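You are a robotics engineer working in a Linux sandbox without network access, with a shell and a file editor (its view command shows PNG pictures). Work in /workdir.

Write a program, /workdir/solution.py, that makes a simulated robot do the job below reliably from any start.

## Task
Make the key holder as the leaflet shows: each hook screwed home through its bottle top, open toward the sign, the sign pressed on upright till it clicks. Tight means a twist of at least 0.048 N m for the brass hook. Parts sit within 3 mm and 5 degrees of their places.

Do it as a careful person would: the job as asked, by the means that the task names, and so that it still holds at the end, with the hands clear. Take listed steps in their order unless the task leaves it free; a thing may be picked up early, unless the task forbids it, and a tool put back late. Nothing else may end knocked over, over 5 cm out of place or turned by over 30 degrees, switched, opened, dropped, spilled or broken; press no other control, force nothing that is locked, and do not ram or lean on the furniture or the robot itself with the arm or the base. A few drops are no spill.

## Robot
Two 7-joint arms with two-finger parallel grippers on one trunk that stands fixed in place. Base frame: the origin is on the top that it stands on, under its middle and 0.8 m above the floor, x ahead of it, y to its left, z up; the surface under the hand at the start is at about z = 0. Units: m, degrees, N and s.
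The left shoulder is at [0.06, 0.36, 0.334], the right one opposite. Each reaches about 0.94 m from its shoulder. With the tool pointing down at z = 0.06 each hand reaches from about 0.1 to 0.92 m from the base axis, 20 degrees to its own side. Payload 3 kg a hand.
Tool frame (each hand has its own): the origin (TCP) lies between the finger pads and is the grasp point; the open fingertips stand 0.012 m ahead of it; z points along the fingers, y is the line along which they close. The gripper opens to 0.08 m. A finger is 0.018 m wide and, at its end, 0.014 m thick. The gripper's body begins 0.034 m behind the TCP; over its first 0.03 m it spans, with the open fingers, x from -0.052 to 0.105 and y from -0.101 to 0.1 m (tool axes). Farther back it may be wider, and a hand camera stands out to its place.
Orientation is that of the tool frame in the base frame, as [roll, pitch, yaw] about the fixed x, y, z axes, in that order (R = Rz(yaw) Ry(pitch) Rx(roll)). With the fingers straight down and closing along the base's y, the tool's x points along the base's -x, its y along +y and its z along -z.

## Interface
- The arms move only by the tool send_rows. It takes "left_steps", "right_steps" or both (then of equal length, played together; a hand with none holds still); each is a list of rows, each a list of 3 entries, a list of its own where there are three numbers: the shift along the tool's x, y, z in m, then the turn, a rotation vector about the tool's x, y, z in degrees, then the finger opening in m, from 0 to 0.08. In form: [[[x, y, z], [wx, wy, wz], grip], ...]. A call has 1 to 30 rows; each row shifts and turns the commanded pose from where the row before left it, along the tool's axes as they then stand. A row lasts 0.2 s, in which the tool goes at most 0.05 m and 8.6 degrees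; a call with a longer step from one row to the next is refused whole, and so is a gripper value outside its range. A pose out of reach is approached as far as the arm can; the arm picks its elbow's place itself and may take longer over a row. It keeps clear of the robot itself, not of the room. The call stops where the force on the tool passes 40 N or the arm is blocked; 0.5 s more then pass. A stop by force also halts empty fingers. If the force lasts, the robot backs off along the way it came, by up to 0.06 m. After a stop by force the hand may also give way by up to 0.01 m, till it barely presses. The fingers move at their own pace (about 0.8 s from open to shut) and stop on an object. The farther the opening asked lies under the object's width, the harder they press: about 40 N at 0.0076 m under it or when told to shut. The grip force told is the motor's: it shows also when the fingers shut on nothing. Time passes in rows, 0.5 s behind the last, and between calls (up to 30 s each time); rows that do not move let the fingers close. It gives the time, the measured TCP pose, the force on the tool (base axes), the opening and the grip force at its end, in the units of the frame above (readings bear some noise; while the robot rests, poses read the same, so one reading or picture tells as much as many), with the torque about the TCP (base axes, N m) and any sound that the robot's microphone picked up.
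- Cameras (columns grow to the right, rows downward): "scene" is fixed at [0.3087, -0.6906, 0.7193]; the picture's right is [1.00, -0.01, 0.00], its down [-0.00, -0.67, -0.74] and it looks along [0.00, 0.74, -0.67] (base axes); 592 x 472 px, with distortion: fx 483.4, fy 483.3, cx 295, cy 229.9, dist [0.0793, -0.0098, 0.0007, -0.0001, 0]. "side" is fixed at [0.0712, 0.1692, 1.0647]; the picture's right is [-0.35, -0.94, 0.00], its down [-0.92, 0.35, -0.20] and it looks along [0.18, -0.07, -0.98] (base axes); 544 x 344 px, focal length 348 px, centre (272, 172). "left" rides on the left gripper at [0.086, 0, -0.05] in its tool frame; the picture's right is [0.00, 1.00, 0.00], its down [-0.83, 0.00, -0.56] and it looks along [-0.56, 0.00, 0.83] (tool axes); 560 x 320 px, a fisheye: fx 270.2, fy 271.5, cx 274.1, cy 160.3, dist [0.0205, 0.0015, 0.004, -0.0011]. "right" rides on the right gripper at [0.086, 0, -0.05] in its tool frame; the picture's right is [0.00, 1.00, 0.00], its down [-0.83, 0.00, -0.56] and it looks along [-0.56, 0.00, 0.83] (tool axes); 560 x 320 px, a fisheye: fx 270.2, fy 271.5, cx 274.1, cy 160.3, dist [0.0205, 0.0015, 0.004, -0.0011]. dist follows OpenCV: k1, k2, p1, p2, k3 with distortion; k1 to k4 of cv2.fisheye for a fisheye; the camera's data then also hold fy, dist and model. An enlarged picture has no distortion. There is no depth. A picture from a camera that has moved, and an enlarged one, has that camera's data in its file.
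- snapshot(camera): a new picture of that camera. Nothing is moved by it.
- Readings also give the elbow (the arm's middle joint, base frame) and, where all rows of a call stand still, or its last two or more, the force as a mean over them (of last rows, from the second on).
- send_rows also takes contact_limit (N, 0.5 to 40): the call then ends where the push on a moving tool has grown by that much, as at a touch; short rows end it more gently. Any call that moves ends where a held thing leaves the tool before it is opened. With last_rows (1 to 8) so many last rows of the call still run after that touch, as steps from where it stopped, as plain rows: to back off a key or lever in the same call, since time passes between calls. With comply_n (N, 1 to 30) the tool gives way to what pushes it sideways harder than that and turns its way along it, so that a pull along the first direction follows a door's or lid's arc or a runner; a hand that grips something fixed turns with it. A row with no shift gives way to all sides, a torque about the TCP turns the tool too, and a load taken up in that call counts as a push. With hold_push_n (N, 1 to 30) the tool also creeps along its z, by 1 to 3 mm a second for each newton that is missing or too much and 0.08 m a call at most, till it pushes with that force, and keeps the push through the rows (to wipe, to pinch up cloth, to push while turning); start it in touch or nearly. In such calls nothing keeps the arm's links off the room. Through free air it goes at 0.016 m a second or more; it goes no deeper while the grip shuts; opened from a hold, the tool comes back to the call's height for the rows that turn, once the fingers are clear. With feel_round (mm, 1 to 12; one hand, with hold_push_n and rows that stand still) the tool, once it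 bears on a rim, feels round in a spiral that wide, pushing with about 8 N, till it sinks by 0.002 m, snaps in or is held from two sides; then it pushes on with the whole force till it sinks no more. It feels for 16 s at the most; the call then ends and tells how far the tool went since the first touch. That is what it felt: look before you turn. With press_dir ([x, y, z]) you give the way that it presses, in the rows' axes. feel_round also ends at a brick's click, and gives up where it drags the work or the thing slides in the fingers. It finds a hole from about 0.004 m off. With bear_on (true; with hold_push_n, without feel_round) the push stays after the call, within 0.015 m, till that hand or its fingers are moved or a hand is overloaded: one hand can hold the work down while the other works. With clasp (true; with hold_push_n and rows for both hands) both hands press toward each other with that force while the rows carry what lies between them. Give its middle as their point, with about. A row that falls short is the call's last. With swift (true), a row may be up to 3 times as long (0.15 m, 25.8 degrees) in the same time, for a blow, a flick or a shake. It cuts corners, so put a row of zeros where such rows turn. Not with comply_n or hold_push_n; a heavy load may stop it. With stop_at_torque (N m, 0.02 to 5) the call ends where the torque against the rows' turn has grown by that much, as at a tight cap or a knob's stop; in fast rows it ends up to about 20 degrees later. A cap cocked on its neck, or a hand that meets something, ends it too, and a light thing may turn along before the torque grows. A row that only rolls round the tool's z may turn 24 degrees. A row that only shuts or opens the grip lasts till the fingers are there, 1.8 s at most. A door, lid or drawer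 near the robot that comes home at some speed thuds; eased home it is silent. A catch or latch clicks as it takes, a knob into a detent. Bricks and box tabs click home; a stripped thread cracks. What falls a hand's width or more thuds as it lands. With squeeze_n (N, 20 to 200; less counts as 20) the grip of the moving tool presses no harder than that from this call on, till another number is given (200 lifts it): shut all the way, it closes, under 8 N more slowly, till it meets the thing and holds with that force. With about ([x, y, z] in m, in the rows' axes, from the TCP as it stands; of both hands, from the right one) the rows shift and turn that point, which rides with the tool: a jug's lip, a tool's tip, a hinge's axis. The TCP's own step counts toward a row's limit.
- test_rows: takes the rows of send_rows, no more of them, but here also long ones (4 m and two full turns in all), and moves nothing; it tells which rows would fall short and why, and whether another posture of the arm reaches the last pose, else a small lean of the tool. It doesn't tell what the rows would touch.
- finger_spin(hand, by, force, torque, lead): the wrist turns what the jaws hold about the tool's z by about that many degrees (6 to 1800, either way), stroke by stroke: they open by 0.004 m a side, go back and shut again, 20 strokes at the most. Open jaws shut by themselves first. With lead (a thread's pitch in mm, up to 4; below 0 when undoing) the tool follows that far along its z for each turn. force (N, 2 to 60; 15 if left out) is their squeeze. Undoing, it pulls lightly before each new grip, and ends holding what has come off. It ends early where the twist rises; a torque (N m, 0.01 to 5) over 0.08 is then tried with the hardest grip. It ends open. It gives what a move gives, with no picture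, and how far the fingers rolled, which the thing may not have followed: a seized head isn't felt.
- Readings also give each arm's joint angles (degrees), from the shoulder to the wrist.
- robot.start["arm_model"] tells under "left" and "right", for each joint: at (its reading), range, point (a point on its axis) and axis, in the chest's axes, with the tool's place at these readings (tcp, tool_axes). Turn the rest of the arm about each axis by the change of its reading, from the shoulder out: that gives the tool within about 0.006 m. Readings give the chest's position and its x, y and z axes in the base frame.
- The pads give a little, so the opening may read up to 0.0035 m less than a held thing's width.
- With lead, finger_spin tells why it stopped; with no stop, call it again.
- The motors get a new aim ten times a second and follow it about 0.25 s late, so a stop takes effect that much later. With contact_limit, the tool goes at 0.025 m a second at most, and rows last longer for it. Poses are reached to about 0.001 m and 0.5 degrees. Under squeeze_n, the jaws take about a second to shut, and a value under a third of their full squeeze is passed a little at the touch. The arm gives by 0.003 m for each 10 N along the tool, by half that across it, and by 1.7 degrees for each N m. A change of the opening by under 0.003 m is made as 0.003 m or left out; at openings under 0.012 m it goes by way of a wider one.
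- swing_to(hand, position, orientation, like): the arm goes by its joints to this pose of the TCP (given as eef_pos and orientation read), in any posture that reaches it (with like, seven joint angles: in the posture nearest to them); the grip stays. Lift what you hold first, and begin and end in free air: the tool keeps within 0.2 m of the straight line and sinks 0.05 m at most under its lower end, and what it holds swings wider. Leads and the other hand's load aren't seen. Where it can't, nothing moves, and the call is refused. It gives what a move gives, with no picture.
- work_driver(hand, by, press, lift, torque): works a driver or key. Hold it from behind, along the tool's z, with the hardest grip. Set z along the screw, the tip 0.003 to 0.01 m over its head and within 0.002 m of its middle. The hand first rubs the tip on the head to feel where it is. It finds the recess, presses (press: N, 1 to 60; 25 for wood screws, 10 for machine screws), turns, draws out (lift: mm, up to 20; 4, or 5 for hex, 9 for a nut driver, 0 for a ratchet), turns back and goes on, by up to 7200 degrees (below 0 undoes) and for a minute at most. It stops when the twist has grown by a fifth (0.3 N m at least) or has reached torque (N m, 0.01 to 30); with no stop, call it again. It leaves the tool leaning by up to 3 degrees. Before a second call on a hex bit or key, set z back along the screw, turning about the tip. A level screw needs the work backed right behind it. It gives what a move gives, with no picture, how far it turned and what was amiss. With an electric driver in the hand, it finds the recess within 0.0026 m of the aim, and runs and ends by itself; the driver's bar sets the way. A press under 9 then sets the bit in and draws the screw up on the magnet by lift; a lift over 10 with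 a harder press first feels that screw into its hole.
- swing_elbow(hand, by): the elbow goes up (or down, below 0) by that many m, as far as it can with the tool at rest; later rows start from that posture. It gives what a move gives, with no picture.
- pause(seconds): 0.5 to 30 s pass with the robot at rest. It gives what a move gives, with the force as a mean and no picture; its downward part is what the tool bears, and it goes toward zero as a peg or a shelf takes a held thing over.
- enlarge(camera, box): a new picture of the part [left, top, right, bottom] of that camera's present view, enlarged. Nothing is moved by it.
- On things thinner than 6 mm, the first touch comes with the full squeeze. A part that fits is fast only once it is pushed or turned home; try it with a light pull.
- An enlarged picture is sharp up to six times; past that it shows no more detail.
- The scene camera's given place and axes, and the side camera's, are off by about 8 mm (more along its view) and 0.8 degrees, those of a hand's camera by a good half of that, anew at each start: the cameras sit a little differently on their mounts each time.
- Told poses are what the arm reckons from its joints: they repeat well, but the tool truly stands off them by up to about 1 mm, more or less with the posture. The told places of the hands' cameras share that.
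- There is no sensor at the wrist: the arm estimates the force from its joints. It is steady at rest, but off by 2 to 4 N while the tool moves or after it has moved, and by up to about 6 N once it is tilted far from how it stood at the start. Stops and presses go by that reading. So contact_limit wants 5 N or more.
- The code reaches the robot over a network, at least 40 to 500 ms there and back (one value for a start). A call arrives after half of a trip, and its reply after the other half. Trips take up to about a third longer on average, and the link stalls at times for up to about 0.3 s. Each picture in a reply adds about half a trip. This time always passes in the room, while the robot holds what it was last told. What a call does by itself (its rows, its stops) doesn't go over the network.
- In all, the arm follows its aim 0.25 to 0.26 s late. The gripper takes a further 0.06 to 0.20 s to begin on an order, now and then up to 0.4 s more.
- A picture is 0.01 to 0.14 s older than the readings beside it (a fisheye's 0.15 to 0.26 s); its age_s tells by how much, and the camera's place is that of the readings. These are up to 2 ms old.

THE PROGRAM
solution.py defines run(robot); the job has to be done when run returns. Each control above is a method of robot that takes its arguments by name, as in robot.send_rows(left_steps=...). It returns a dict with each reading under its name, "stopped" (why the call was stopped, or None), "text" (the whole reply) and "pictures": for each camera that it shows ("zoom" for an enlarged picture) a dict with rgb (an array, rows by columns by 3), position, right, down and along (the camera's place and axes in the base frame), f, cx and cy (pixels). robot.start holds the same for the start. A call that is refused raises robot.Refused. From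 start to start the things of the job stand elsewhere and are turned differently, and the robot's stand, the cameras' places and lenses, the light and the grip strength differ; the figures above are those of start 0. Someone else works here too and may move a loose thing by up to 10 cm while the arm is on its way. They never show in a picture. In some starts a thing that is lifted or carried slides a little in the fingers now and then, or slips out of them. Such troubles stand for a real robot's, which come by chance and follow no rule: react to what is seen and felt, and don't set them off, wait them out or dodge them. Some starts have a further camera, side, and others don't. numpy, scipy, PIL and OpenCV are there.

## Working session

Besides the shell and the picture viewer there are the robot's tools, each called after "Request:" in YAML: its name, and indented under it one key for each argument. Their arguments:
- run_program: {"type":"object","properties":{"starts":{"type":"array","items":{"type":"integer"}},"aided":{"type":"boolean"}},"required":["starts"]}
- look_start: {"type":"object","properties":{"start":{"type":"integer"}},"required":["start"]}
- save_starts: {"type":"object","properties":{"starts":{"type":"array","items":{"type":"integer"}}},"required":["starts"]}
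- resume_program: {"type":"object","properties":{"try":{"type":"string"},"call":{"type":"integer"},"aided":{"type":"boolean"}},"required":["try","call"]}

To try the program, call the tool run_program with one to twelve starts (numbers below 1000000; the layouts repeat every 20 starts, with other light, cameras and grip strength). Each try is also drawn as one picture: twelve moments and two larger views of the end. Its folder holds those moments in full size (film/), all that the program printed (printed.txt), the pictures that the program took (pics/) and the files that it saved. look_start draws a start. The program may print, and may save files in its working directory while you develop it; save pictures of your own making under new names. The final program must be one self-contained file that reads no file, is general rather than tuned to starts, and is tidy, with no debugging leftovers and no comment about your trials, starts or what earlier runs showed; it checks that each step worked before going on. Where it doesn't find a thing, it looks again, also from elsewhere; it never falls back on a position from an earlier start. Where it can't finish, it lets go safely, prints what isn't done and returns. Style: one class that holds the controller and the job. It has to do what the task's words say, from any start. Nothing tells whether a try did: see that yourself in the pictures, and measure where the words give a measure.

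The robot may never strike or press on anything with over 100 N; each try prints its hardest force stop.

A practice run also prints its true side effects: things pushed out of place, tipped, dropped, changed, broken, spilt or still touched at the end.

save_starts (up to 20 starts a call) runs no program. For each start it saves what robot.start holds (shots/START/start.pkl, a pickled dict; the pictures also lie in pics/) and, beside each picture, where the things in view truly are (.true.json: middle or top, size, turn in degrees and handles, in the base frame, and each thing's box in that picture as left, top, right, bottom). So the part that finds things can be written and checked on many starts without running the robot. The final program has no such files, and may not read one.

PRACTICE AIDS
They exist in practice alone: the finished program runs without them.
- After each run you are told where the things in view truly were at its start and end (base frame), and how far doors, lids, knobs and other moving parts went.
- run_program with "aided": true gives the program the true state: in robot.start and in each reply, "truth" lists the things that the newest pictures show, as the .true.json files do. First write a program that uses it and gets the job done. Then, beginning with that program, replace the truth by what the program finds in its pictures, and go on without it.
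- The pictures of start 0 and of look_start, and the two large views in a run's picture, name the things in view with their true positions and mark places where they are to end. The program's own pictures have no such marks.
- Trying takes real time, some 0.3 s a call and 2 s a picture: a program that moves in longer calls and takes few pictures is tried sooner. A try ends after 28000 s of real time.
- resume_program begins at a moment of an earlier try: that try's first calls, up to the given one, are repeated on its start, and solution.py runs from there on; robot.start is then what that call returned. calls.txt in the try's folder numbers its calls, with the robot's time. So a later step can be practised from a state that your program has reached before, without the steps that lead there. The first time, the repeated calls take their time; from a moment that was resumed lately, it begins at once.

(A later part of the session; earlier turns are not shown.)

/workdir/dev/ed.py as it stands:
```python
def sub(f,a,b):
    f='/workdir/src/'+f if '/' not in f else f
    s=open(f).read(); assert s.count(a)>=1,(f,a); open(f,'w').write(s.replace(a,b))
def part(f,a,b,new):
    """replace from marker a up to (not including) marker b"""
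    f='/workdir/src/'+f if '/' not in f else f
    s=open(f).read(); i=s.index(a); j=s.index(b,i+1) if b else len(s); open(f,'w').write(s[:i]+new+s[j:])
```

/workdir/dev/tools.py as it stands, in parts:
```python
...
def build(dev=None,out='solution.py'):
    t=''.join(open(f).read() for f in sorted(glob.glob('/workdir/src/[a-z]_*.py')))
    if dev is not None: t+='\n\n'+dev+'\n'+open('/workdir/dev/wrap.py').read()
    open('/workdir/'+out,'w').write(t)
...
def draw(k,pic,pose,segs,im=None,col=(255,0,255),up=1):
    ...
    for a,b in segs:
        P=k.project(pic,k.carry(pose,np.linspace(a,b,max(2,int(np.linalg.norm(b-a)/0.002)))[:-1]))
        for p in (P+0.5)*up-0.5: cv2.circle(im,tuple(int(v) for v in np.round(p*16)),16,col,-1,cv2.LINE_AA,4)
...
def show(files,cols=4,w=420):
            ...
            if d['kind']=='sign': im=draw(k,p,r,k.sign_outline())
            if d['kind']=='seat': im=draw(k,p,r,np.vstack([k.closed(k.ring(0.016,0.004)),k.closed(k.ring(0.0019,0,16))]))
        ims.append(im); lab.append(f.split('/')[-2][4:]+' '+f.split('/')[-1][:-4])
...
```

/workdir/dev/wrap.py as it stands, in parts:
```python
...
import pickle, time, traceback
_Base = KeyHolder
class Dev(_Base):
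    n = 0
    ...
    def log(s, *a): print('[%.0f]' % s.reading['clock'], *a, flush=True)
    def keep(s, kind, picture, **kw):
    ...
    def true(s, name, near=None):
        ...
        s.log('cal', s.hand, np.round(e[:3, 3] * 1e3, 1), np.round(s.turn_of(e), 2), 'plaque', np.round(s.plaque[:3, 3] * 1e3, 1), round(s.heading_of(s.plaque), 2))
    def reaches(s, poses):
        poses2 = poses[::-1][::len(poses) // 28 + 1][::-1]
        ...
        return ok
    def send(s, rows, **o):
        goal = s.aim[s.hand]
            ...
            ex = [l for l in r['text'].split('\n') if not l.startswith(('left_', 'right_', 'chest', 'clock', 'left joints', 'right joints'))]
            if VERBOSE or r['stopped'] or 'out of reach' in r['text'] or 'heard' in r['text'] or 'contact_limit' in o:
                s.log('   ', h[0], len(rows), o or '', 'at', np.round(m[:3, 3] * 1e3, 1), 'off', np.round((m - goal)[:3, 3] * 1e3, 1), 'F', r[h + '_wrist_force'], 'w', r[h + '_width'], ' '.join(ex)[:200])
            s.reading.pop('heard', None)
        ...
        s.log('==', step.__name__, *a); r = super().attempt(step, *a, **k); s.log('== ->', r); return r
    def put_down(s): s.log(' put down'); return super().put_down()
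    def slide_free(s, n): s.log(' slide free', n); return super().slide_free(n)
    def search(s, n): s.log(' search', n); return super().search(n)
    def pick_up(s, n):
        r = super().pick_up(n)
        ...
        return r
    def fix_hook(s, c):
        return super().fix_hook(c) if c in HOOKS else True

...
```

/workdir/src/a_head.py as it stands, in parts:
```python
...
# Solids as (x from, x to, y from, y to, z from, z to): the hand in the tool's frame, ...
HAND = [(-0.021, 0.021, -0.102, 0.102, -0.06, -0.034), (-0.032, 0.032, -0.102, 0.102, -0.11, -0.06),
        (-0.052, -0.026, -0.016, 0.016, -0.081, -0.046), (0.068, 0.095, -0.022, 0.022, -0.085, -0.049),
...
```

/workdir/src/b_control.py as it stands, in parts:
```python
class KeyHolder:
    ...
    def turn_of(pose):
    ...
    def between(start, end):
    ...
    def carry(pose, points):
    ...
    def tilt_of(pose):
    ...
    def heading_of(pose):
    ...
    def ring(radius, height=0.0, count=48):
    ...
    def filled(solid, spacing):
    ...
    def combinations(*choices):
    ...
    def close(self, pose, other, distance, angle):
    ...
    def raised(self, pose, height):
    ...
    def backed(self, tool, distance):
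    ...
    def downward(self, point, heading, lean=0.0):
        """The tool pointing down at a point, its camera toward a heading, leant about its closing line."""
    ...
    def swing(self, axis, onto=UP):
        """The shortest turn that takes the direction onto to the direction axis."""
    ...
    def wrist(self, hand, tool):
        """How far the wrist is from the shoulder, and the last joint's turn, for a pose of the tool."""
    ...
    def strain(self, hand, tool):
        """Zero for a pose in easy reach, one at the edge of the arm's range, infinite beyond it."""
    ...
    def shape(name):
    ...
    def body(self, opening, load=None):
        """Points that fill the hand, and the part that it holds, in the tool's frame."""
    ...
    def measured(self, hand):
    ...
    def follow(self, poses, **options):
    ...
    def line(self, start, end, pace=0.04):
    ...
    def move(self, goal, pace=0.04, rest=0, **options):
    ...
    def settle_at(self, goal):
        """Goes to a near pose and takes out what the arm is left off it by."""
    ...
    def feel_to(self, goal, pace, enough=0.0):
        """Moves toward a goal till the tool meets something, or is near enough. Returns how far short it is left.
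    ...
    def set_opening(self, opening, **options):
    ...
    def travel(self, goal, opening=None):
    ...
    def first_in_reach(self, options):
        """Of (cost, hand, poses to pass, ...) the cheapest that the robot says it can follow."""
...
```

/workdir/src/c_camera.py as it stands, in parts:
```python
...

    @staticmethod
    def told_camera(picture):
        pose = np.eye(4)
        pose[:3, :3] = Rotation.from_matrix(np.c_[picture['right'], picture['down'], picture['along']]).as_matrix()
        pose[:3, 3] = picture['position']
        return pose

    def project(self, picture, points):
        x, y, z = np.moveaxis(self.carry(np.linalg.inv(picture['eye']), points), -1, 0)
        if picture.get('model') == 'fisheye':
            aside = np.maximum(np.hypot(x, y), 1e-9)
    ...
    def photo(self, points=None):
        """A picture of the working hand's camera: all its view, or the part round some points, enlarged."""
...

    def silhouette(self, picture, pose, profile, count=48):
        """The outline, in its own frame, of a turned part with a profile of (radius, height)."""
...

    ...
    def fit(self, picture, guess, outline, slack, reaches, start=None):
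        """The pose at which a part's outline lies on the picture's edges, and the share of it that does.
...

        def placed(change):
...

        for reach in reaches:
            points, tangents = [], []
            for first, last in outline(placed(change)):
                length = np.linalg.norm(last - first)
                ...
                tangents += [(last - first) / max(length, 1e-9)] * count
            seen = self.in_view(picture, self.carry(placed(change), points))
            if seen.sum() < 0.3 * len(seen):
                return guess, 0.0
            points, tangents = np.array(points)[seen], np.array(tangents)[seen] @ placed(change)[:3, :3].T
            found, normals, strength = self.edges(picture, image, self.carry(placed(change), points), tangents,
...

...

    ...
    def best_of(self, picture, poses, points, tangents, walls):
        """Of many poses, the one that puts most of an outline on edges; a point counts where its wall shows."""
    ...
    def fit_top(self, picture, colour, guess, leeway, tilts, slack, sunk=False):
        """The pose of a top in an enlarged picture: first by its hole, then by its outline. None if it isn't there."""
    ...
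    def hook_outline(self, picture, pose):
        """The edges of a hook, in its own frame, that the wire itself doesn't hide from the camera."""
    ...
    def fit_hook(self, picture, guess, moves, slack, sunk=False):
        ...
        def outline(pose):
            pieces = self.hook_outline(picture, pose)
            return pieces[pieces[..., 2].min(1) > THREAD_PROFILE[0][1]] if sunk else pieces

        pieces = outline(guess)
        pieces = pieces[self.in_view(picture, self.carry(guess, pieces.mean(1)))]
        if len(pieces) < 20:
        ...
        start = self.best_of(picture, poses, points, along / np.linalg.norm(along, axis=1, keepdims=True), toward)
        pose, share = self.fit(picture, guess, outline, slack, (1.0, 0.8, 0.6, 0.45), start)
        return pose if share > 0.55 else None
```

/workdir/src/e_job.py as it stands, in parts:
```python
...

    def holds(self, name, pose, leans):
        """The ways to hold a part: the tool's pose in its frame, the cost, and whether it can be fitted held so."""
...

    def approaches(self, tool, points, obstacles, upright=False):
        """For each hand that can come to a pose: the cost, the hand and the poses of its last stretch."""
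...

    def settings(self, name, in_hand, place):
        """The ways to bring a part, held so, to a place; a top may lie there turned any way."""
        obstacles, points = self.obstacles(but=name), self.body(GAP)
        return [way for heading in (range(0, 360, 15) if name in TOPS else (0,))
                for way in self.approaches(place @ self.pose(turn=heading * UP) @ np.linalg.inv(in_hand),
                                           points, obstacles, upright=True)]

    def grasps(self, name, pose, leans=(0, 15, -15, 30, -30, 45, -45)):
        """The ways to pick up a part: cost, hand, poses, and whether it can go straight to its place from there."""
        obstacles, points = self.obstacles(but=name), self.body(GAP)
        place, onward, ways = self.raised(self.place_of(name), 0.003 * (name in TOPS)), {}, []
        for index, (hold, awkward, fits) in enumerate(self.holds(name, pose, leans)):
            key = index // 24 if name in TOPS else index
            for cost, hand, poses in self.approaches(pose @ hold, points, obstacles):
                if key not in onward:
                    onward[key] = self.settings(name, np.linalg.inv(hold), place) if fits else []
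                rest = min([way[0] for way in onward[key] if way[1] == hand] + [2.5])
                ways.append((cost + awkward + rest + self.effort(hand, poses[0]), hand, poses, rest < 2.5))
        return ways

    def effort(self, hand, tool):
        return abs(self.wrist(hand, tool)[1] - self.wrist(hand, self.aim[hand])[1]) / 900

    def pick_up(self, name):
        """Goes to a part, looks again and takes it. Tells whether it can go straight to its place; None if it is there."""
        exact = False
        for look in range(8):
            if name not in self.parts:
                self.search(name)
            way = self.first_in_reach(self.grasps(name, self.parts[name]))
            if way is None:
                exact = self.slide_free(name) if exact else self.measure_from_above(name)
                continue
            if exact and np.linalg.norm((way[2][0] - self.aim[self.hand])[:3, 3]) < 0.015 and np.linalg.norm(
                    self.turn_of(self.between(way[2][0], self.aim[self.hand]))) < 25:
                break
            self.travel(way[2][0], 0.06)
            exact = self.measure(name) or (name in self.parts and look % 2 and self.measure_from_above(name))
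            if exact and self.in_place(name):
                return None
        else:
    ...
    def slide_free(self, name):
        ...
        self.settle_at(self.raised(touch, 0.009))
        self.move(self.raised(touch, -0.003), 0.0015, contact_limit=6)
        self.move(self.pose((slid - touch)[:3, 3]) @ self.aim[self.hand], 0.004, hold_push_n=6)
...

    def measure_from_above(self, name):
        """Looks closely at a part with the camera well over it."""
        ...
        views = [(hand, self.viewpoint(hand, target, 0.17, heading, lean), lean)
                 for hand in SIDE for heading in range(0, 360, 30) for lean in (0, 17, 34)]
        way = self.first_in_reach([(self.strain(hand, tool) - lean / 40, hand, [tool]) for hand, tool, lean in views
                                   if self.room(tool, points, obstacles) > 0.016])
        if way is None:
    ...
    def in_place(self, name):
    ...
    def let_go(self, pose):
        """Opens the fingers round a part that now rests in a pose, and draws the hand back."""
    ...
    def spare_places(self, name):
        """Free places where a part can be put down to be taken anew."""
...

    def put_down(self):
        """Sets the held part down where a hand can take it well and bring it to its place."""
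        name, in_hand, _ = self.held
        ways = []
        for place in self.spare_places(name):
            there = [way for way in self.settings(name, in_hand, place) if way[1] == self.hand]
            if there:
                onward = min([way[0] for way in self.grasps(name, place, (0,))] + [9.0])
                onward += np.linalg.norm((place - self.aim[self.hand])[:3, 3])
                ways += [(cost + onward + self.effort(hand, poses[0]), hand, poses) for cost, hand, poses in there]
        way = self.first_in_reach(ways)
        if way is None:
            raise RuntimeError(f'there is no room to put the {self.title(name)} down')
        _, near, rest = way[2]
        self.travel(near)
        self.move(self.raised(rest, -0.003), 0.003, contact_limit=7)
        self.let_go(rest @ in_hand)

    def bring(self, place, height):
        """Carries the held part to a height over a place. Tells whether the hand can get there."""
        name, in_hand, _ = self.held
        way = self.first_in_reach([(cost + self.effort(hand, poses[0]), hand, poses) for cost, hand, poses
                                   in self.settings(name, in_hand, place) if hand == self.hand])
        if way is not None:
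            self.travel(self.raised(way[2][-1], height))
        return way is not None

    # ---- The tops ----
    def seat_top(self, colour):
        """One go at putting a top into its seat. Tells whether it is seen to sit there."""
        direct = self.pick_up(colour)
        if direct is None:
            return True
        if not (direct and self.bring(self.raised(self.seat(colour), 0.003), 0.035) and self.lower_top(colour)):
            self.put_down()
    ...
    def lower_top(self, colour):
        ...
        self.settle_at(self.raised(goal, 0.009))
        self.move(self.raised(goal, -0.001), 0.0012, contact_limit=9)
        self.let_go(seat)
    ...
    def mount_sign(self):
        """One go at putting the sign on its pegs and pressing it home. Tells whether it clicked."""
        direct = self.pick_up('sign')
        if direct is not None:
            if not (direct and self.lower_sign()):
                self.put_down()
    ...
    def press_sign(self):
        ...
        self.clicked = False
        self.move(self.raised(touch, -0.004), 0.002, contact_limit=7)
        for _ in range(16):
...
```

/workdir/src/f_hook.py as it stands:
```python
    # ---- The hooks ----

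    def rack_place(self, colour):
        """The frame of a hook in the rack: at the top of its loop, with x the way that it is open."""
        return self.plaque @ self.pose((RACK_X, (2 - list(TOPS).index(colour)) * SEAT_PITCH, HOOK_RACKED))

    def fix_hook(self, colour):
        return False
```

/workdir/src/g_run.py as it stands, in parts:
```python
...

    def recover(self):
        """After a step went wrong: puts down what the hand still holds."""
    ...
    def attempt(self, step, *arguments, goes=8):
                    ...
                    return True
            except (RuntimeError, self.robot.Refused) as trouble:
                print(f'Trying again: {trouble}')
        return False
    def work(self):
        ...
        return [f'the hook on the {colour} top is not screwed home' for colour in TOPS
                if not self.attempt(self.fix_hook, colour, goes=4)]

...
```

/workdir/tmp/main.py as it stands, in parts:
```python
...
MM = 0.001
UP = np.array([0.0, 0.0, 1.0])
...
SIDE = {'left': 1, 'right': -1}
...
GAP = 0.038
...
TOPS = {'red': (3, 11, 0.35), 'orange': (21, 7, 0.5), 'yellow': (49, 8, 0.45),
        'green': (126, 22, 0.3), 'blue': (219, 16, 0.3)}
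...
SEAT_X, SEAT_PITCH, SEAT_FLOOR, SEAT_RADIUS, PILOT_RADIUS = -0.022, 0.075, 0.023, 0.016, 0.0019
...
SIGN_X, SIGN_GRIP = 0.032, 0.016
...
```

View /workdir/tmp/a.png

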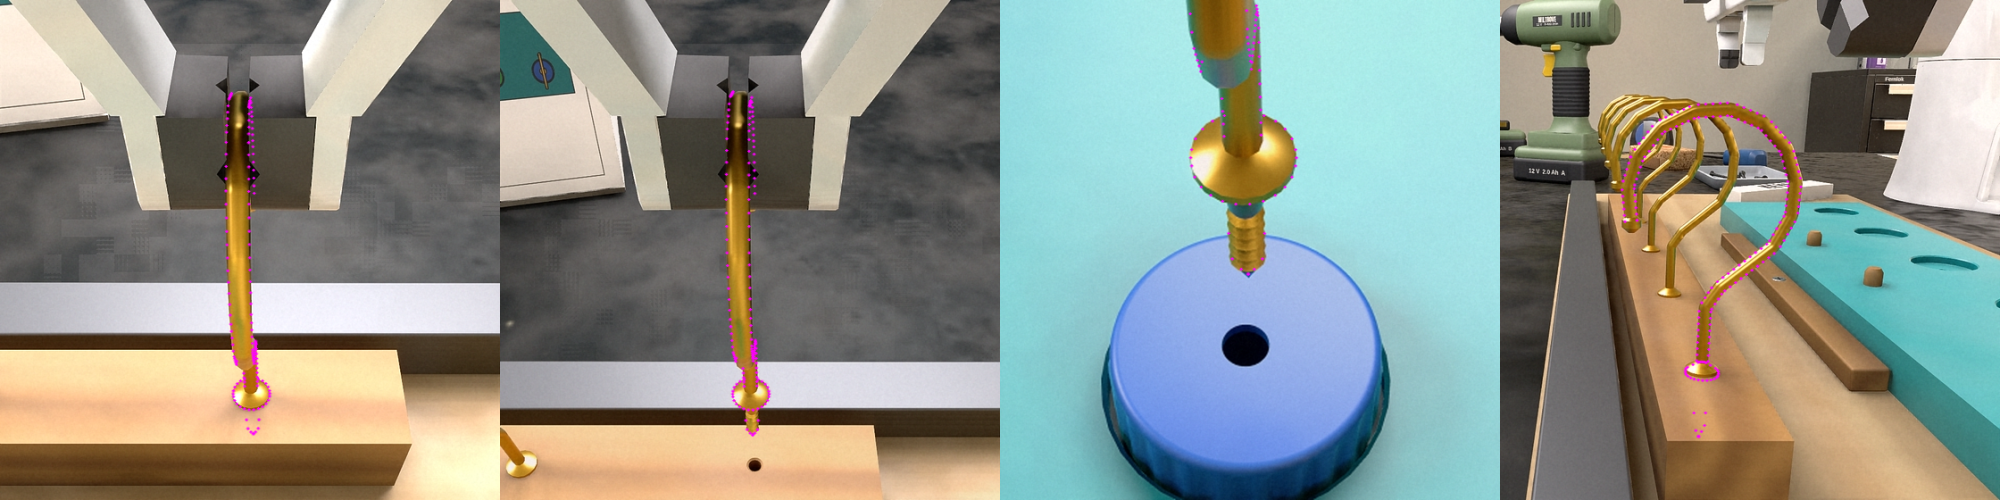

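```bash
cd /workdir && python3 - <<'P'
import sys; sys.path.insert(0,'dev')
from ed import *
sub('c_camera.py',"    def silhouette(",'''    @staticmethod
    def dotted(pieces):
        """Points along the straight pieces of an outline, with its direction at each."""
        lengths = np.linalg.norm(pieces[:, 1] - pieces[:, 0], axis=1)
        counts = np.ceil(lengths / (2 * MM)).astype(int)
        shares = np.concatenate([(np.arange(count) + 0.5) / count for count in counts])[:, None]
        first, last = np.repeat(pieces, counts, 0).transpose(1, 0, 2)
        return first + (last - first) * shares, (last - first) / np.repeat(lengths, counts)[:, None]

    def silhouette(''')
part('c_camera.py',"            points, tangents = [], []\n","            seen = self.in_view","            points, tangents = self.dotted(outline(placed(change)))\n")
sub('c_camera.py',"points, tangents = np.array(points)[seen], np.array(tangents)[seen] @ placed","points, tangents = points[seen], tangents[seen] @ placed")
part('c_camera.py',"        pieces = outline(guess)\n","        pose, share = self.fit(picture, guess, outline",'''        points, tangents = self.dotted(outline(guess))
        toward = self.carry(np.linalg.inv(guess), picture['eye'][:3, 3]) - points
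        poses = np.array([guess @ self.pose(move[:3] * MM, move[3:]) for move in moves])
        start = self.best_of(picture, poses, points, tangents, toward)
''')
sub('c_camera.py',"pieces[pieces[..., 2].min(1) > THREAD_PROFILE[0][1]] if sunk","pieces[pieces[..., 2].min(1) > THREAD_PROFILE[0][1] + MM] if sunk")

part('e_job.py',"    def holds(","    def approaches(",'''    def top_holds(self, pose, leans):
        """The ways to hold a top: the tool's pose, the cost, and its lean to the top if it can be seated held so."""
        axis, middle, holds = pose[:3, 2], self.carry(pose, TOP_HEIGHT / 2 * UP), []
        for lean, heading in self.combinations(leans, range(0, 360, 15)):
            ahead, aside = self.pose(turn=heading * UP)[:3, :2].T
            for roll in {0, int(np.clip(-np.degrees(np.arctan2(axis @ aside, axis[2])), -9, 9) / 3) * 3}:
                tool = self.pose(turn=roll * ahead) @ self.downward((0, 0, 0), heading, lean)
                x, y, z = axis @ tool[:3, :3]
                skew, slant = abs(np.degrees(np.arcsin(y))), np.degrees(np.arctan2(x, -z))
                steep = max(0.0, abs(slant) / 45 - 1)
                height = TOP_GRIP - TOP_HEIGHT / 2 - 0.002 * steep - 0.0045 * np.clip((skew - 5) / 10, 0, 1)
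                tool[:3, 3] = middle + height * tool[:3, :3] @ (x, 0, z) / np.hypot(x, z)
                holds.append((self.backed(tool, 0.008 * steep), max(slant, -2 * slant) / 45 + skew / 12,
                              round(slant / 5) * 5 if skew < 5 and -4 < slant < 34 else None))
        return holds

    def sign_holds(self, pose, leans):
        """The ways to hold the sign: the tool's pose, the cost, and which end it holds if it can be mounted held so."""
        rolls = (0, 8, -8, 16, -16) if self.tilt_of(pose) > 8 else (0,)
        return [(pose @ self.downward((along, 0, SIGN_GRIP + rise + abs(lean) * 0.04 * MM), heading, lean)
                 @ self.pose(turn=(roll, 0, 0)), max(lean, -2 * lean) / 45 + abs(roll) / 16 + rise / 0.004,
                 (heading, rise) if along != 0 and lean == roll == 0 else None)
                for along, heading in ((SEAT_PITCH / 2, 180), (-SEAT_PITCH / 2, 0), (0, 0), (0, 180))
                for lean, roll, rise in self.combinations(leans, rolls, (0, 0.002, 0.004))]

''')
part('e_job.py',"    def settings(","    def slide_free(",'''    def settings(self, name, in_hand, place):
        """The ways to bring a part, held so, to a place; a top may lie there turned any way."""
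        obstacles, points = self.obstacles(but=name), self.body(GAP)
        tool = self.pose(-place[:3, 3]) @ place @ np.linalg.inv(in_hand)
        return [way for heading in (range(0, 360, 15) if name in TOPS else (0,))
                for way in self.approaches(self.pose(place[:3, 3], heading * UP) @ tool, points, obstacles, True)]

    def grasps(self, name, pose, leans=(0, 15, -15, 30, -30, 40, 48, 55)):
        """The ways to pick up a part: cost, hand, poses, and whether it can go straight to its place from there."""
        obstacles, points = self.obstacles(but=name), self.body(GAP)
        place, onward, ways = self.raised(self.place_of(name), 0.003 * (name in TOPS)), {None: []}, []
        for tool, awkward, kind in (self.top_holds if name in TOPS else self.sign_holds)(pose, leans):
            for cost, hand, poses in self.approaches(tool, points, obstacles):
                if kind not in onward:
                    onward[kind] = self.settings(name, self.between(tool, pose), place)
                rest = min([way[0] for way in onward[kind] if way[1] == hand] + [2.5])
                ways.append((cost + awkward + rest + self.effort(hand, poses[0]), hand, poses, rest < 2.5))
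        return ways

    def effort(self, hand, tool):
        turn = abs(self.wrist(hand, tool)[1] - self.wrist(hand, self.aim[hand])[1])
        return turn / 900 + 0.3 * (not self.close(self.aim[hand], tool, 0.015, 20))

    def faces_camera(self, name):
        pose = self.parts[name]
        toward = (self.aim[self.hand] @ self.mount[self.hand] - pose)[:3, 3]
        return toward @ pose[:3, 2] > 0.5 * np.linalg.norm(toward)

    def come_to(self, name):
        """Brings a hand over a part and looks till it is sure of it. Returns the grasp; None if it is in its place."""
        exact = False
        for _ in range(8):
            if name not in self.parts:
                self.search(name)
            way = self.first_in_reach(self.grasps(name, self.parts[name]))
            if way is None:
                exact = self.slide_free(name) if exact else self.measure_from_above(name)
            elif exact and self.close(self.aim[self.hand], way[2][0], 0.015, 20):
                return way
            else:
                self.travel(way[2][0], 0.06)
                if self.faces_camera(name):
                    exact = self.measure(name)
                if not exact and name in self.parts:
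                    exact = self.measure_from_above(name)
            if exact and self.in_place(name):
                return None
        raise RuntimeError(f"the {self.title(name)} doesn't show clearly")

    def pick_up(self, name, above, near, grasp):
        self.opening[self.hand] = GAP
        self.follow(self.line(self.aim[self.hand], above, 0.02) + self.line(above, near, 0.02))
        self.settle_at(self.backed(grasp, 0.018))
        if self.feel_to(grasp, 0.004, enough=0.0015) > 0.003:
            self.move(above, 0.02)
            raise RuntimeError(f'the fingers met something at the {self.title(name)}')
        self.set_opening(0.0, squeeze_n=25 if name in TOPS else 40)
        if not 0.026 < self.width() < 0.034:
            self.set_opening(GAP)
            self.move(above, 0.02)
            raise RuntimeError(f'the fingers missed the {self.title(name)}')
        self.held = (name, self.between(self.measured(self.hand), self.parts[name]), self.width())
        self.move(self.raised(near, 0.004), 0.015)

''')
sub('e_job.py',"self.move(self.raised(touch, -0.003), 0.0015, contact_limit=6)","self.feel_to(self.raised(touch, -0.003), 0.0015, enough=0.004)")
sub('e_job.py',"for lean in (0, 17, 34)]","for lean in (0, 17, 34, 55)]")
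sub('e_job.py',"self.strain(hand, tool) - lean / 40, hand, [tool]) for hand, tool, lean in views\n                                   if","self.strain(hand, tool) + abs(lean - 30) / 40 + self.effort(hand, tool), hand, [tool])\n                                   for hand, tool, lean in views if")
part('e_job.py',"    def put_down(","    def bring(",'''    def put_down(self):
        """Sets the held part down where a hand can take it well and bring it to its place."""
        name, in_hand, _ = self.held
        now = self.aim[self.hand] @ in_hand
        bottom = self.filled(self.shape(name)[0][0][:4] + (0, 0), 1)
        ways = []
        for place in self.spare_places(name):
            onward = None
            for share in (0, 0.5, 1) if self.tilt_of(now) > 8 else (0,):
                askew = self.pose(turn=share * self.swing(now[:3, 2]) @ now[:3, :3])
                askew = self.raised(askew, -self.carry(askew, bottom * (0.8 if name in TOPS else 1))[:, 2].min())
                level = place if name not in TOPS else self.pose(place[:3, 3])
                for cost, hand, poses in self.settings(name, in_hand, level @ askew):
                    if hand == self.hand:
                        if onward is None:
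                            onward = min([way[0] for way in self.grasps(name, place, (0,))] + [9.0])
                        ways.append((cost + onward + share + np.linalg.norm((place - now)[:3, 3])
                                     + self.effort(hand, poses[0]), hand, poses, place))
        way = self.first_in_reach(ways)
        if way is None:
            raise RuntimeError(f'there is no room to put the {self.title(name)} down')
        _, near, rest = way[2]
        self.travel(near)
        self.feel_to(self.raised(rest, -0.004), 0.003, enough=0.006)
        self.let_go(way[3])

''')
sub('e_job.py',"""        direct = self.pick_up(colour)
        if direct is None:
            return True
        if not (direct and""","""        way = self.come_to(colour)
        if way is None:
            return True
        self.pick_up(colour, *way[2])
        if not (way[3] and""")
sub('e_job.py',"""        direct = self.pick_up('sign')
        if direct is not None:
            if not (direct and""","""        way = self.come_to('sign')
        if way is not None:
            self.pick_up('sign', *way[2])
            if not (way[3] and""")
sub('e_job.py',"self.move(self.raised(goal, -0.001), 0.0012, contact_limit=9)","self.feel_to(self.raised(goal, -0.001), 0.0012, enough=0.0035)")
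sub('e_job.py',"self.move(self.raised(touch, -0.004), 0.002, contact_limit=7)","self.feel_to(self.raised(touch, -0.004), 0.002, enough=0.006)")
open('src/f_hook.py','w').write('''    # ---- The hooks ----

    def rack_place(self, colour):
        """The frame of a hook in the rack: at the top of its loop, with x the way that it is open."""
        return self.plaque @ self.pose((RACK_X, (2 - list(TOPS).index(colour)) * SEAT_PITCH, HOOK_RACKED))

    def hook_place(self, colour):
        """The frame of a hook that stands in its pilot hole, not yet turned."""
        return self.raised(self.seat(colour), HOOK_SET - SEAT_FLOOR)

    def hook_grip(self, hook, turn):
        """The tool's pose with the fingers either side of the top of a hook's loop."""
        return hook @ self.downward((0, 0, -0.002), turn)

    def turning_hands(self, colour):
        """For each hand that can turn a hook in a top: the cost, the hand and the turn at which its strokes begin."""
        place = self.hook_place(colour)
        ways = []
        for hand in SIDE:
            for turn in (0, 180):
                stroke = [self.hook_grip(place, turn - angle) for angle in range(-PAST_HOME, 200, 23)]
                ways.append((max(self.strain(hand, tool) for tool in stroke), hand, turn))
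        return ways

    def measure_hook(self, name):
        """Looks at an upright hook under the hand. Tells whether it is there, and then notes its pose."""
        guess = self.parts[name]
        picture = self.photo(self.carry(guess, self.filled((-0.03, 0.03, -0.02, 0.02, -0.085, 0.005), 1)))
        shifts = np.arange(-4, 4.1, 0.8)
        pose = self.fit_hook(picture, guess, self.combinations(shifts, shifts, 0, 0, 0, range(-12, 13, 3)),
                             (3, 3, 0.7, 1, 1, 10), sunk=True)
        if pose is not None:
            self.parts[name] = pose
        return pose is not None

    def take_hook(self, colour):
        """Lifts a hook out of the rack with a hand that can also turn it. Returns the turn of that hand's grip."""
        name = colour + ' hook'
        grips = [(cost, hand, self.hook_grip(self.parts[name], turn), turn)
                 for cost, hand, turn in self.turning_hands(colour)]
        way = self.first_in_reach([(cost + self.strain(hand, grip), hand, [self.raised(grip, 0.035), grip], turn)
                                   for cost, hand, grip, turn in grips])
        if way is None:
            raise RuntimeError(f'no hand can get at the {name}')
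        self.travel(way[2][0], 0.04)
        if not self.measure_hook(name):
            raise RuntimeError(f"the {name} doesn't show in the rack")
        hook = self.parts[name]
        grip = self.hook_grip(self.pose(hook[:3, 3], self.heading_of(hook) * UP), way[3])
        self.opening[self.hand] = 0.02
        self.settle_at(self.raised(grip, 0.018))
        if self.feel_to(grip, 0.004, enough=0.0015) > 0.003:
            self.move(self.raised(grip, 0.035), 0.02)
            raise RuntimeError(f'the fingers met something at the {name}')
        self.grip_hook(name, 40)
        self.held = (name, self.between(self.measured(self.hand), hook), self.width())
        self.move(self.raised(grip, 0.04), 0.005)
        return way[3]

    def grip_hook(self, name, squeeze):
        self.set_opening(0.0, squeeze_n=squeeze)
        if not 0.002 < self.width() < 0.006:
            self.set_opening(0.04)
            self.move(self.raised(self.aim[self.hand], 0.035), 0.02)
            raise RuntimeError(f'the fingers missed the {name}')

    def measure_held_hook(self, also):
        """Finds how the hook lies in the fingers, in a picture that also shows some other points. Returns that."""
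        name, in_hand, width = self.held
        guess = self.aim[self.hand] @ in_hand
        around = self.filled((-0.03, 0.03, -0.01, 0.01, -0.105, 0.0), 1)
        picture = self.photo(np.vstack([self.carry(guess, around), also]))
        moves = self.combinations(0, 0, range(-9, 4, 3), np.arange(-1.5, 1.6, 0.5), np.arange(-18, 18.1, 0.6), 0)
        hook = self.fit_hook(picture, picture['tool'] @ in_hand, moves, (2, 0.7, 2, 1.5, 6, 1.5))
        if hook is None:
            raise RuntimeError(f"the {name} doesn't show in the fingers")
        self.held = (name, self.between(picture['tool'], hook), width)
        return picture

    def stand_hook(self, place):
        """Lowers the held hook, upright, into the hole under a place. Tells whether it went in."""
        goal = place @ np.linalg.inv(self.held[1])
        self.move(self.raised(goal, 0.032), 0.02)
        self.settle_at(self.raised(goal, 0.024))
        if self.feel_to(self.raised(goal, -0.004), 0.002, enough=0.006) < 0.008:
            return True
        self.move(self.raised(goal, 0.032), 0.005, rest=1)
        return False

    def start_hook(self, colour):
        """Sets the held hook through its top into the pilot hole, open toward the sign, and starts its thread."""
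        name, place = self.held[0], self.hook_place(colour)
        aside = self.plaque @ (0, -0.033 * np.sign(self.between(self.plaque, place)[1, 3] or 1), 0.032, 0)
        for _ in range(4):
            self.travel(self.pose(aside[:3]) @ place @ np.linalg.inv(self.held[1]))
            picture = self.measure_held_hook(self.carry(self.seat(colour), self.ring(0.022, TOP_HEIGHT, 8)))
            top = self.fit_top(picture, colour, self.seat(colour), 0.006, 0, (3, 3, 0.3, 1, 1, 0.01), sunk=True)
            if top is None:
                raise RuntimeError(f"the {colour} top doesn't show in its seat")
            place[:2, 3] = self.carry(top, TOP_HEIGHT * UP)[:2]
            if self.stand_hook(place):
                break
        else:
            raise RuntimeError(f"the {name} doesn't go into its hole")
        tool = self.aim[self.hand]
        self.follow([place @ self.pose(turn=-angle * UP) @ self.between(place, tool)
                     for angle in np.linspace(0, 180 + PAST_HOME, 24)[1:]] + [])
        self.held = None
        self.parts[name] = place

    def screw_home(self, colour, turn):
        """Turns a started hook by half turns till it stops. Tells whether it stopped."""
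        name = colour + ' hook'
        end = self.hook_grip(self.raised(self.parts[name], -PITCH / 2), turn - 180 - PAST_HOME)
        self.set_opening(0.06)
        self.settle_at(end)
        for _ in range(HALF_TURNS + 2):
            self.opening[self.hand] = 0.06
            still = [[0, 0, 0], [0, 0, 0], 0.06]
            self.send([still] + [[[0, 0, 0], [0, 0, -22.5], 0.06]] * 8 + [still] * 2)
            self.grip_hook(name, 20)
            loose = self.width()
            stopped = self.send([[[0, 0, PITCH / 16], [0, 0, 22.5], 0.0]] * 8, stop_at_torque=0.25)
            if stopped or self.width() > loose + 0.5 * MM:
                return True
        return False

    def fix_hook(self, colour):
        """One go at screwing a hook home through a top. Tells whether it is tight and seen to face the sign."""
        name = colour + ' hook'
        turn = self.take_hook(colour)
        self.start_hook(colour)
        tight = self.screw_home(colour, turn)
        self.set_opening(0.04)
        self.parts[name] = self.raised(self.parts[name], -PITCH * HALF_TURNS / 2)
        self.move(self.raised(self.hook_grip(self.parts[name], turn - 180), 0.035), 0.02, rest=2)
        return tight and self.measure_hook(name) and abs(self.heading_of(self.between(self.plaque, self.parts[name]))) < 4

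''')
sub('g_run.py',"except (RuntimeError, self.robot.Refused) as trouble:\n                print(f'Trying","except Exception as trouble:\n                self.note(trouble)\n#X                print(f'Trying")
s=open('src/g_run.py').read(); s='\n'.join(l for l in s.split('\n') if not l.startswith('#X')); open('src/g_run.py','w').write(s)
sub('g_run.py',"    def recover(self):","""    @staticmethod
    def note(trouble):
        print(f'Trying again: {trouble}')

    def recover(self):""")
sub('g_run.py',"goes=4)]","goes=1)]")
s=open('dev/wrap.py').read()
i=s.index('    def pick_up'); j=s.index('    def fix_hook')
s=s[:i]+'''    def pick_up(s, n, *a):
        super().pick_up(n, *a)
        s.log(' picked', n, s.hand, 'tilt %.0f lean %.0f' % (s.tilt_of(s.aim[s.hand]), s.tilt_of(s.held[1])), 'heading %.0f' % s.heading_of(s.aim[s.hand]), 'w', s.width())
    def note(s, t):
        s.log('TROUBLE', repr(t))
        if not isinstance(t, RuntimeError): print(traceback.format_exc())
    def fit_hook(s, picture, guess, moves, slack, sunk=False):
        s.share = -1; r = super().fit_hook(picture, guess, moves, slack, sunk); n = s.keep('hook', picture, args=(guess, moves, slack, sunk), res=r)
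        t = s.true('x hook', guess[:3, 3]); d = None if r is None else s.between(guess, r)
        s.log(' #%d hook' % n, 'held' if s.held else '', None if r is None else (np.round(d[:3, 3] * 1e3, 1), np.round(s.turn_of(d), 1), 'tip', np.round(s.carry(r, HOOK_TIP) * 1e3, 1), 'yaw %.1f' % s.heading_of(r)), 'share %.2f' % s.share, t and (t['centre'], t['yaw'], t['tilt'])); return r
'''+s[j:]
i=s.index('    def reaches'); j=s.index('    def send')
s=s[:i]+'''    def first_in_reach(s, options):
        s.refused = []; r = super().first_in_reach(options)
        if s.refused or r is None: s.log('  refused %d of %d' % (len(s.refused), len(options)), s.refused[:2], 'FAILED' if r is None else '')
        return r
    def reaches(s, poses):
        ok = super().reaches(poses)
        if not ok: s.refused.append('%s %s t%.0f %s' % (s.hand[0], np.round(poses[-1][:3, 3], 3), s.tilt_of(poses[-1]), np.round(s.wrist(s.hand, poses[-1]), 2)))
        return ok
'''+s[j:]
s=s.replace("'contact_limit' in o:","'contact_limit' in o or 'stop_at_torque' in o:").replace("'w', r[h + '_width'], ' '","'w', r[h + '_width'], 'Tz', r[h + '_torque'][2], 'hd %.1f' % s.heading_of(m), ' '")
s=s.replace("_Base = KeyHolder","_Base = KeyHolder\nnp.set_printoptions(suppress=True)")
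open('dev/wrap.py','w').write(s)
s=open('dev/tools.py').read()
s=s.replace("            if d['kind']=='seat'","            if d['kind']=='hook': im=draw(k,p,r,k.hook_outline(p,r))\n            if d['kind']=='seat'").replace("np.linspace(a,b,max(2,int(np.linalg.norm(b-a)/0.002)))[:-1]","np.linspace(a,b,max(2,int(np.linalg.norm(b-a)/0.002)))[:-1]")
open('dev/tools.py','w').write(s)
s=open('tmp/t2.py').read()
s='\n'.join(l for l in s.split('\n') if 'leaflet' not in l); open('tmp/t2.py','w').write(s)
P
python3 tmp/t7.py; timeout 560 python3 tmp/t2.py
```

```text
006_start0/athook [-3.04 -0.11  1.87] [-0.3 -1.5 -0.1] tip [ 424.5 -140.3   13. ] 0.39
006_start0/lifted [-1.41 -0.22  1.41] [-0.1 -0.7 -0.5] tip [ 424.3 -139.9   52.9] 0.22
006_start0/over [-2.45 -0.49  1.42] [ 0.  -1.3 -0.5] tip [ 273.8 -140.9   48.5] 0.17
004_start0/hookside2 [ 0.36  0.86 -0.17] [-0.5  0.1  0.4] tip [425.3 160.   11. ] 0.09
0 red:163 c1.4 r t0 l0 D | ora:59 c2.3 l t30 l1 D | yel:51 c4.5 r t15 l15 R | gre:92 c0.6 r t0 l0 D | blu:153 c1.3 r t0 l0 D | sig:84 c3.3 l t0 l0 R 12.0
1 red:114 c1.4 r t0 l0 D | ora:56 c2.4 l t30 l1 D | yel:35 c0.6 l t0 l0 D | gre:23 c1.8 l t0 l0 D | blu:120 c0.8 r t0 l0 D | sig:85 c3.2 l t0 l0 R 13.6
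2 red:201 c0.6 l t0 l0 D | ora:94 c1.5 l t30 l2 D | yel:NONE | gre:165 c1.5 r t0 l0 D | blu:21 c5.6 l t48 l78 R | sig:45 c3.5 l t0 l0 R 9.6
3 red:55 c4.3 r t16 l15 R | ora:150 c0.6 l t0 l0 D | yel:94 c0.6 l t0 l0 D | gre:131 c0.6 l t0 l0 D | blu:41 c4.3 r t15 l46 R | sig:39 c3.5 r t0 l0 R 10.4
4 red:125 c0.6 r t0 l0 D | ora:179 c0.6 r t0 l0 D | yel:25 c0.7 l t0 l0 D | gre:52 c0.6 l t0 l0 D | blu:77 c0.9 l t0 l0 D | sig:69 c3.2 l t0 l0 R 9.9
5 red:173 c1.4 r t0 l0 D | ora:53 c1.2 r t0 l0 D | yel:119 c0.6 r t0 l0 D | gre:44 c4.2 r t9 l36 R | blu:31 c2.8 l t40 l7 D | sig:94 c3.2 l t0 l0 R 10.1
6 red:192 c0.6 r t0 l0 D | ora:159 c0.6 l t0 l0 D | yel:143 c0.6 r t0 l0 D | gre:50 c0.6 l t0 l0 D | blu:119 c2.9 r t0 l0 R | sig:71 c3.2 l t0 l0 R 9.0
7 red:23 c1.5 l t0 l0 D | ora:136 c0.6 r t0 l0 D | yel:82 c0.7 r t0 l0 D | gre:22 c3.6 l t40 l9 D | blu:176 c1.3 l t0 l0 D | sig:54 c3.3 l t0 l0 R 8.9
8 red:228 c0.6 r t0 l0 D | ora:28 c1.7 l t0 l0 D | yel:71 c1.0 r t0 l0 D | gre:161 c1.5 r t0 l0 D | blu:217 c1.5 l t0 l0 D | sig:42 c4.8 l t15 l15 R 9.7
9 red:57 c4.2 r t9 l36 R | ora:32 c0.6 l t0 l0 D | yel:202 c0.7 l t0 l0 D | gre:198 c1.2 l t0 l0 D | blu:147 c0.6 l t0 l0 D | sig:51 c3.8 r t0 l0 R 10.0
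10 red:132 c0.6 r t0 l0 D | ora:24 c5.4 r t48 l77 R | yel:134 c0.6 r t0 l0 D | gre:52 c1.7 r t0 l0 D | blu:22 c5.2 l t15 l49 R | sig:87 c3.3 l t0 l0 R 8.7
11 red:191 c0.6 r t0 l0 D | ora:115 c0.6 l t0 l0 D | yel:52 c3.5 r t16 l9 D | gre:4 c3.6 l t15 l15 D | blu:194 c1.4 l t0 l0 D | sig:NONE 11.1
12 red:54 c2.1 r t30 l1 D | ora:7 c6.6 l t49 l80 R | yel:107 c0.6 l t0 l0 D | gre:69 c0.6 l t0 l0 D | blu:95 c1.4 r t0 l0 D | sig:27 c5.2 l t7 l16 R 10.7
13 red:94 c0.6 r t0 l0 D | ora:49 c4.1 r t0 l29 R | yel:78 c1.4 l t40 l1 D | gre:4 c1.6 l t0 l0 D | blu:126 c1.3 r t0 l0 D | sig:58 c3.2 l t0 l0 R 8.8
14 red:84 c0.6 r t0 l0 D | ora:108 c0.6 r t0 l0 D | yel:74 c0.7 r t0 l0 D | gre:136 c0.6 r t0 l0 D | blu:77 c1.7 l t30 l1 D | sig:38 c3.3 r t0 l0 R 8.2
15 red:44 c0.6 r t0 l0 D | ora:71 c1.5 l t30 l3 D | yel:142 c0.6 r t0 l0 D | gre:52 c4.7 r t15 l15 R | blu:31 c4.2 r t15 l48 R | sig:48 c3.2 l t0 l0 R 8.1
16 red:46 c3.8 l t16 l11 R | ora:157 c0.6 r t0 l0 D | yel:60 c0.6 r t0 l0 D | gre:2 c9.3 l t40 l68 R | blu:134 c1.3 r t0 l0 D | sig:84 c3.3 l t0 l0 R 9.5
17 red:216 c0.6 r t0 l0 D | ora:190 c0.6 r t0 l0 D | yel:50 c0.6 l t0 l0 D | gre:56 c4.2 l t15 l48 R | blu:136 c2.8 r t0 l0 R | sig:21 c3.9 r t0 l0 R 9.7
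18 red:52 c2.8 l t0 l0 R | ora:25 c5.3 r t15 l15 R | yel:28 c0.6 l t0 l0 D | gre:129 c1.0 r t0 l0 D | blu:29 c3.9 r t17 l17 D | sig:98 c3.3 l t0 l0 R 7.8
19 red:67 c3.5 l t15 l19 D | ora:64 c0.6 r t0 l0 D | yel:29 c1.6 r t0 l0 D | gre:15 c2.3 l t40 l4 D | blu:68 c2.6 l t16 l10 D | sig:90 c3.3 l t0 l0 R 11.4
```

```bash
cd /workdir && python3 - <<'P'
import sys; sys.path.insert(0,'dev')
from ed import *
sub('a_head.py',"HAND = [(-0.021, 0.021, -0.102, 0.102, -0.06, -0.034), (-0.032, 0.032, -0.102, 0.102, -0.11, -0.06),","HAND = [(-0.022, 0.022, -0.102, 0.102, -0.11, -0.034), (-0.032, 0.032, -0.06, 0.06, -0.11, -0.06),")
P
cat > tmp/t8.py <<'P'
import sys; sys.path.insert(0,'tmp')
from t2 import *
for s in range(20):
    k=setup(s)
    for n in m.TOPS: k.parts[n]=k.place_of(n)
    n='sign'; W=sorted(k.grasps(n,k.parts[n]),key=lambda w:w[0]); o='NONE'
    if W: w=W[0]; h=k.between(k.parts[n],w[2][-1]); o=f"{len(W)} c{w[0]:.1f} {w[1][0]} t{k.tilt_of(w[2][-1]):.0f} l{k.tilt_of(h):.0f} {'D' if w[3] else 'R'}"
    print(s,o,[ '%s%d'%(min(k.turning_hands(c))[1][0],min(k.turning_hands(c))[2])+' %.1f'%min(k.turning_hands(c))[0] for c in m.TOPS] if s<4 or s==4 else '')
P
python3 tmp/t8.py; python3 dev/tools.py "VERBOSE=0; HOOKS=list(TOPS)"
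```

```text
0 84 c0.9 l t0 l0 D ['r0 0.0', 'r0 0.0', 'l180 0.0', 'l180 0.0', 'l180 0.0']
1 85 c0.8 l t0 l0 D ['r0 0.0', 'r0 0.0', 'l180 0.0', 'l180 0.0', 'l180 0.0']
2 48 c1.9 r t0 l0 D ['l180 0.0', 'l180 0.0', 'l180 0.0', 'l180 0.0', 'l180 0.0']
3 39 c3.5 r t0 l0 R ['l180 0.0', 'l180 0.0', 'l180 0.0', 'l180 0.0', 'l180 0.0']
4 69 c0.8 l t0 l0 D ['r0 0.0', 'l180 0.0', 'l180 0.0', 'l180 0.0', 'l180 0.0']
5 96 c0.9 l t0 l0 D 
6 71 c0.8 l t0 l0 D 
7 57 c3.3 l t0 l0 R 
8 42 c4.8 l t15 l15 R 
9 51 c1.4 r t0 l0 D 
10 87 c1.3 l t0 l0 D 
11 NONE 
12 30 c5.2 l t7 l16 R 
13 58 c1.1 l t0 l0 D 
14 38 c1.8 r t0 l0 D 
15 48 c3.2 l t0 l0 R 
16 90 c0.9 l t0 l0 D 
17 21 c3.9 r t0 l0 R 
18 98 c1.0 r t0 l0 D 
19 90 c0.9 l t0 l0 D 
```

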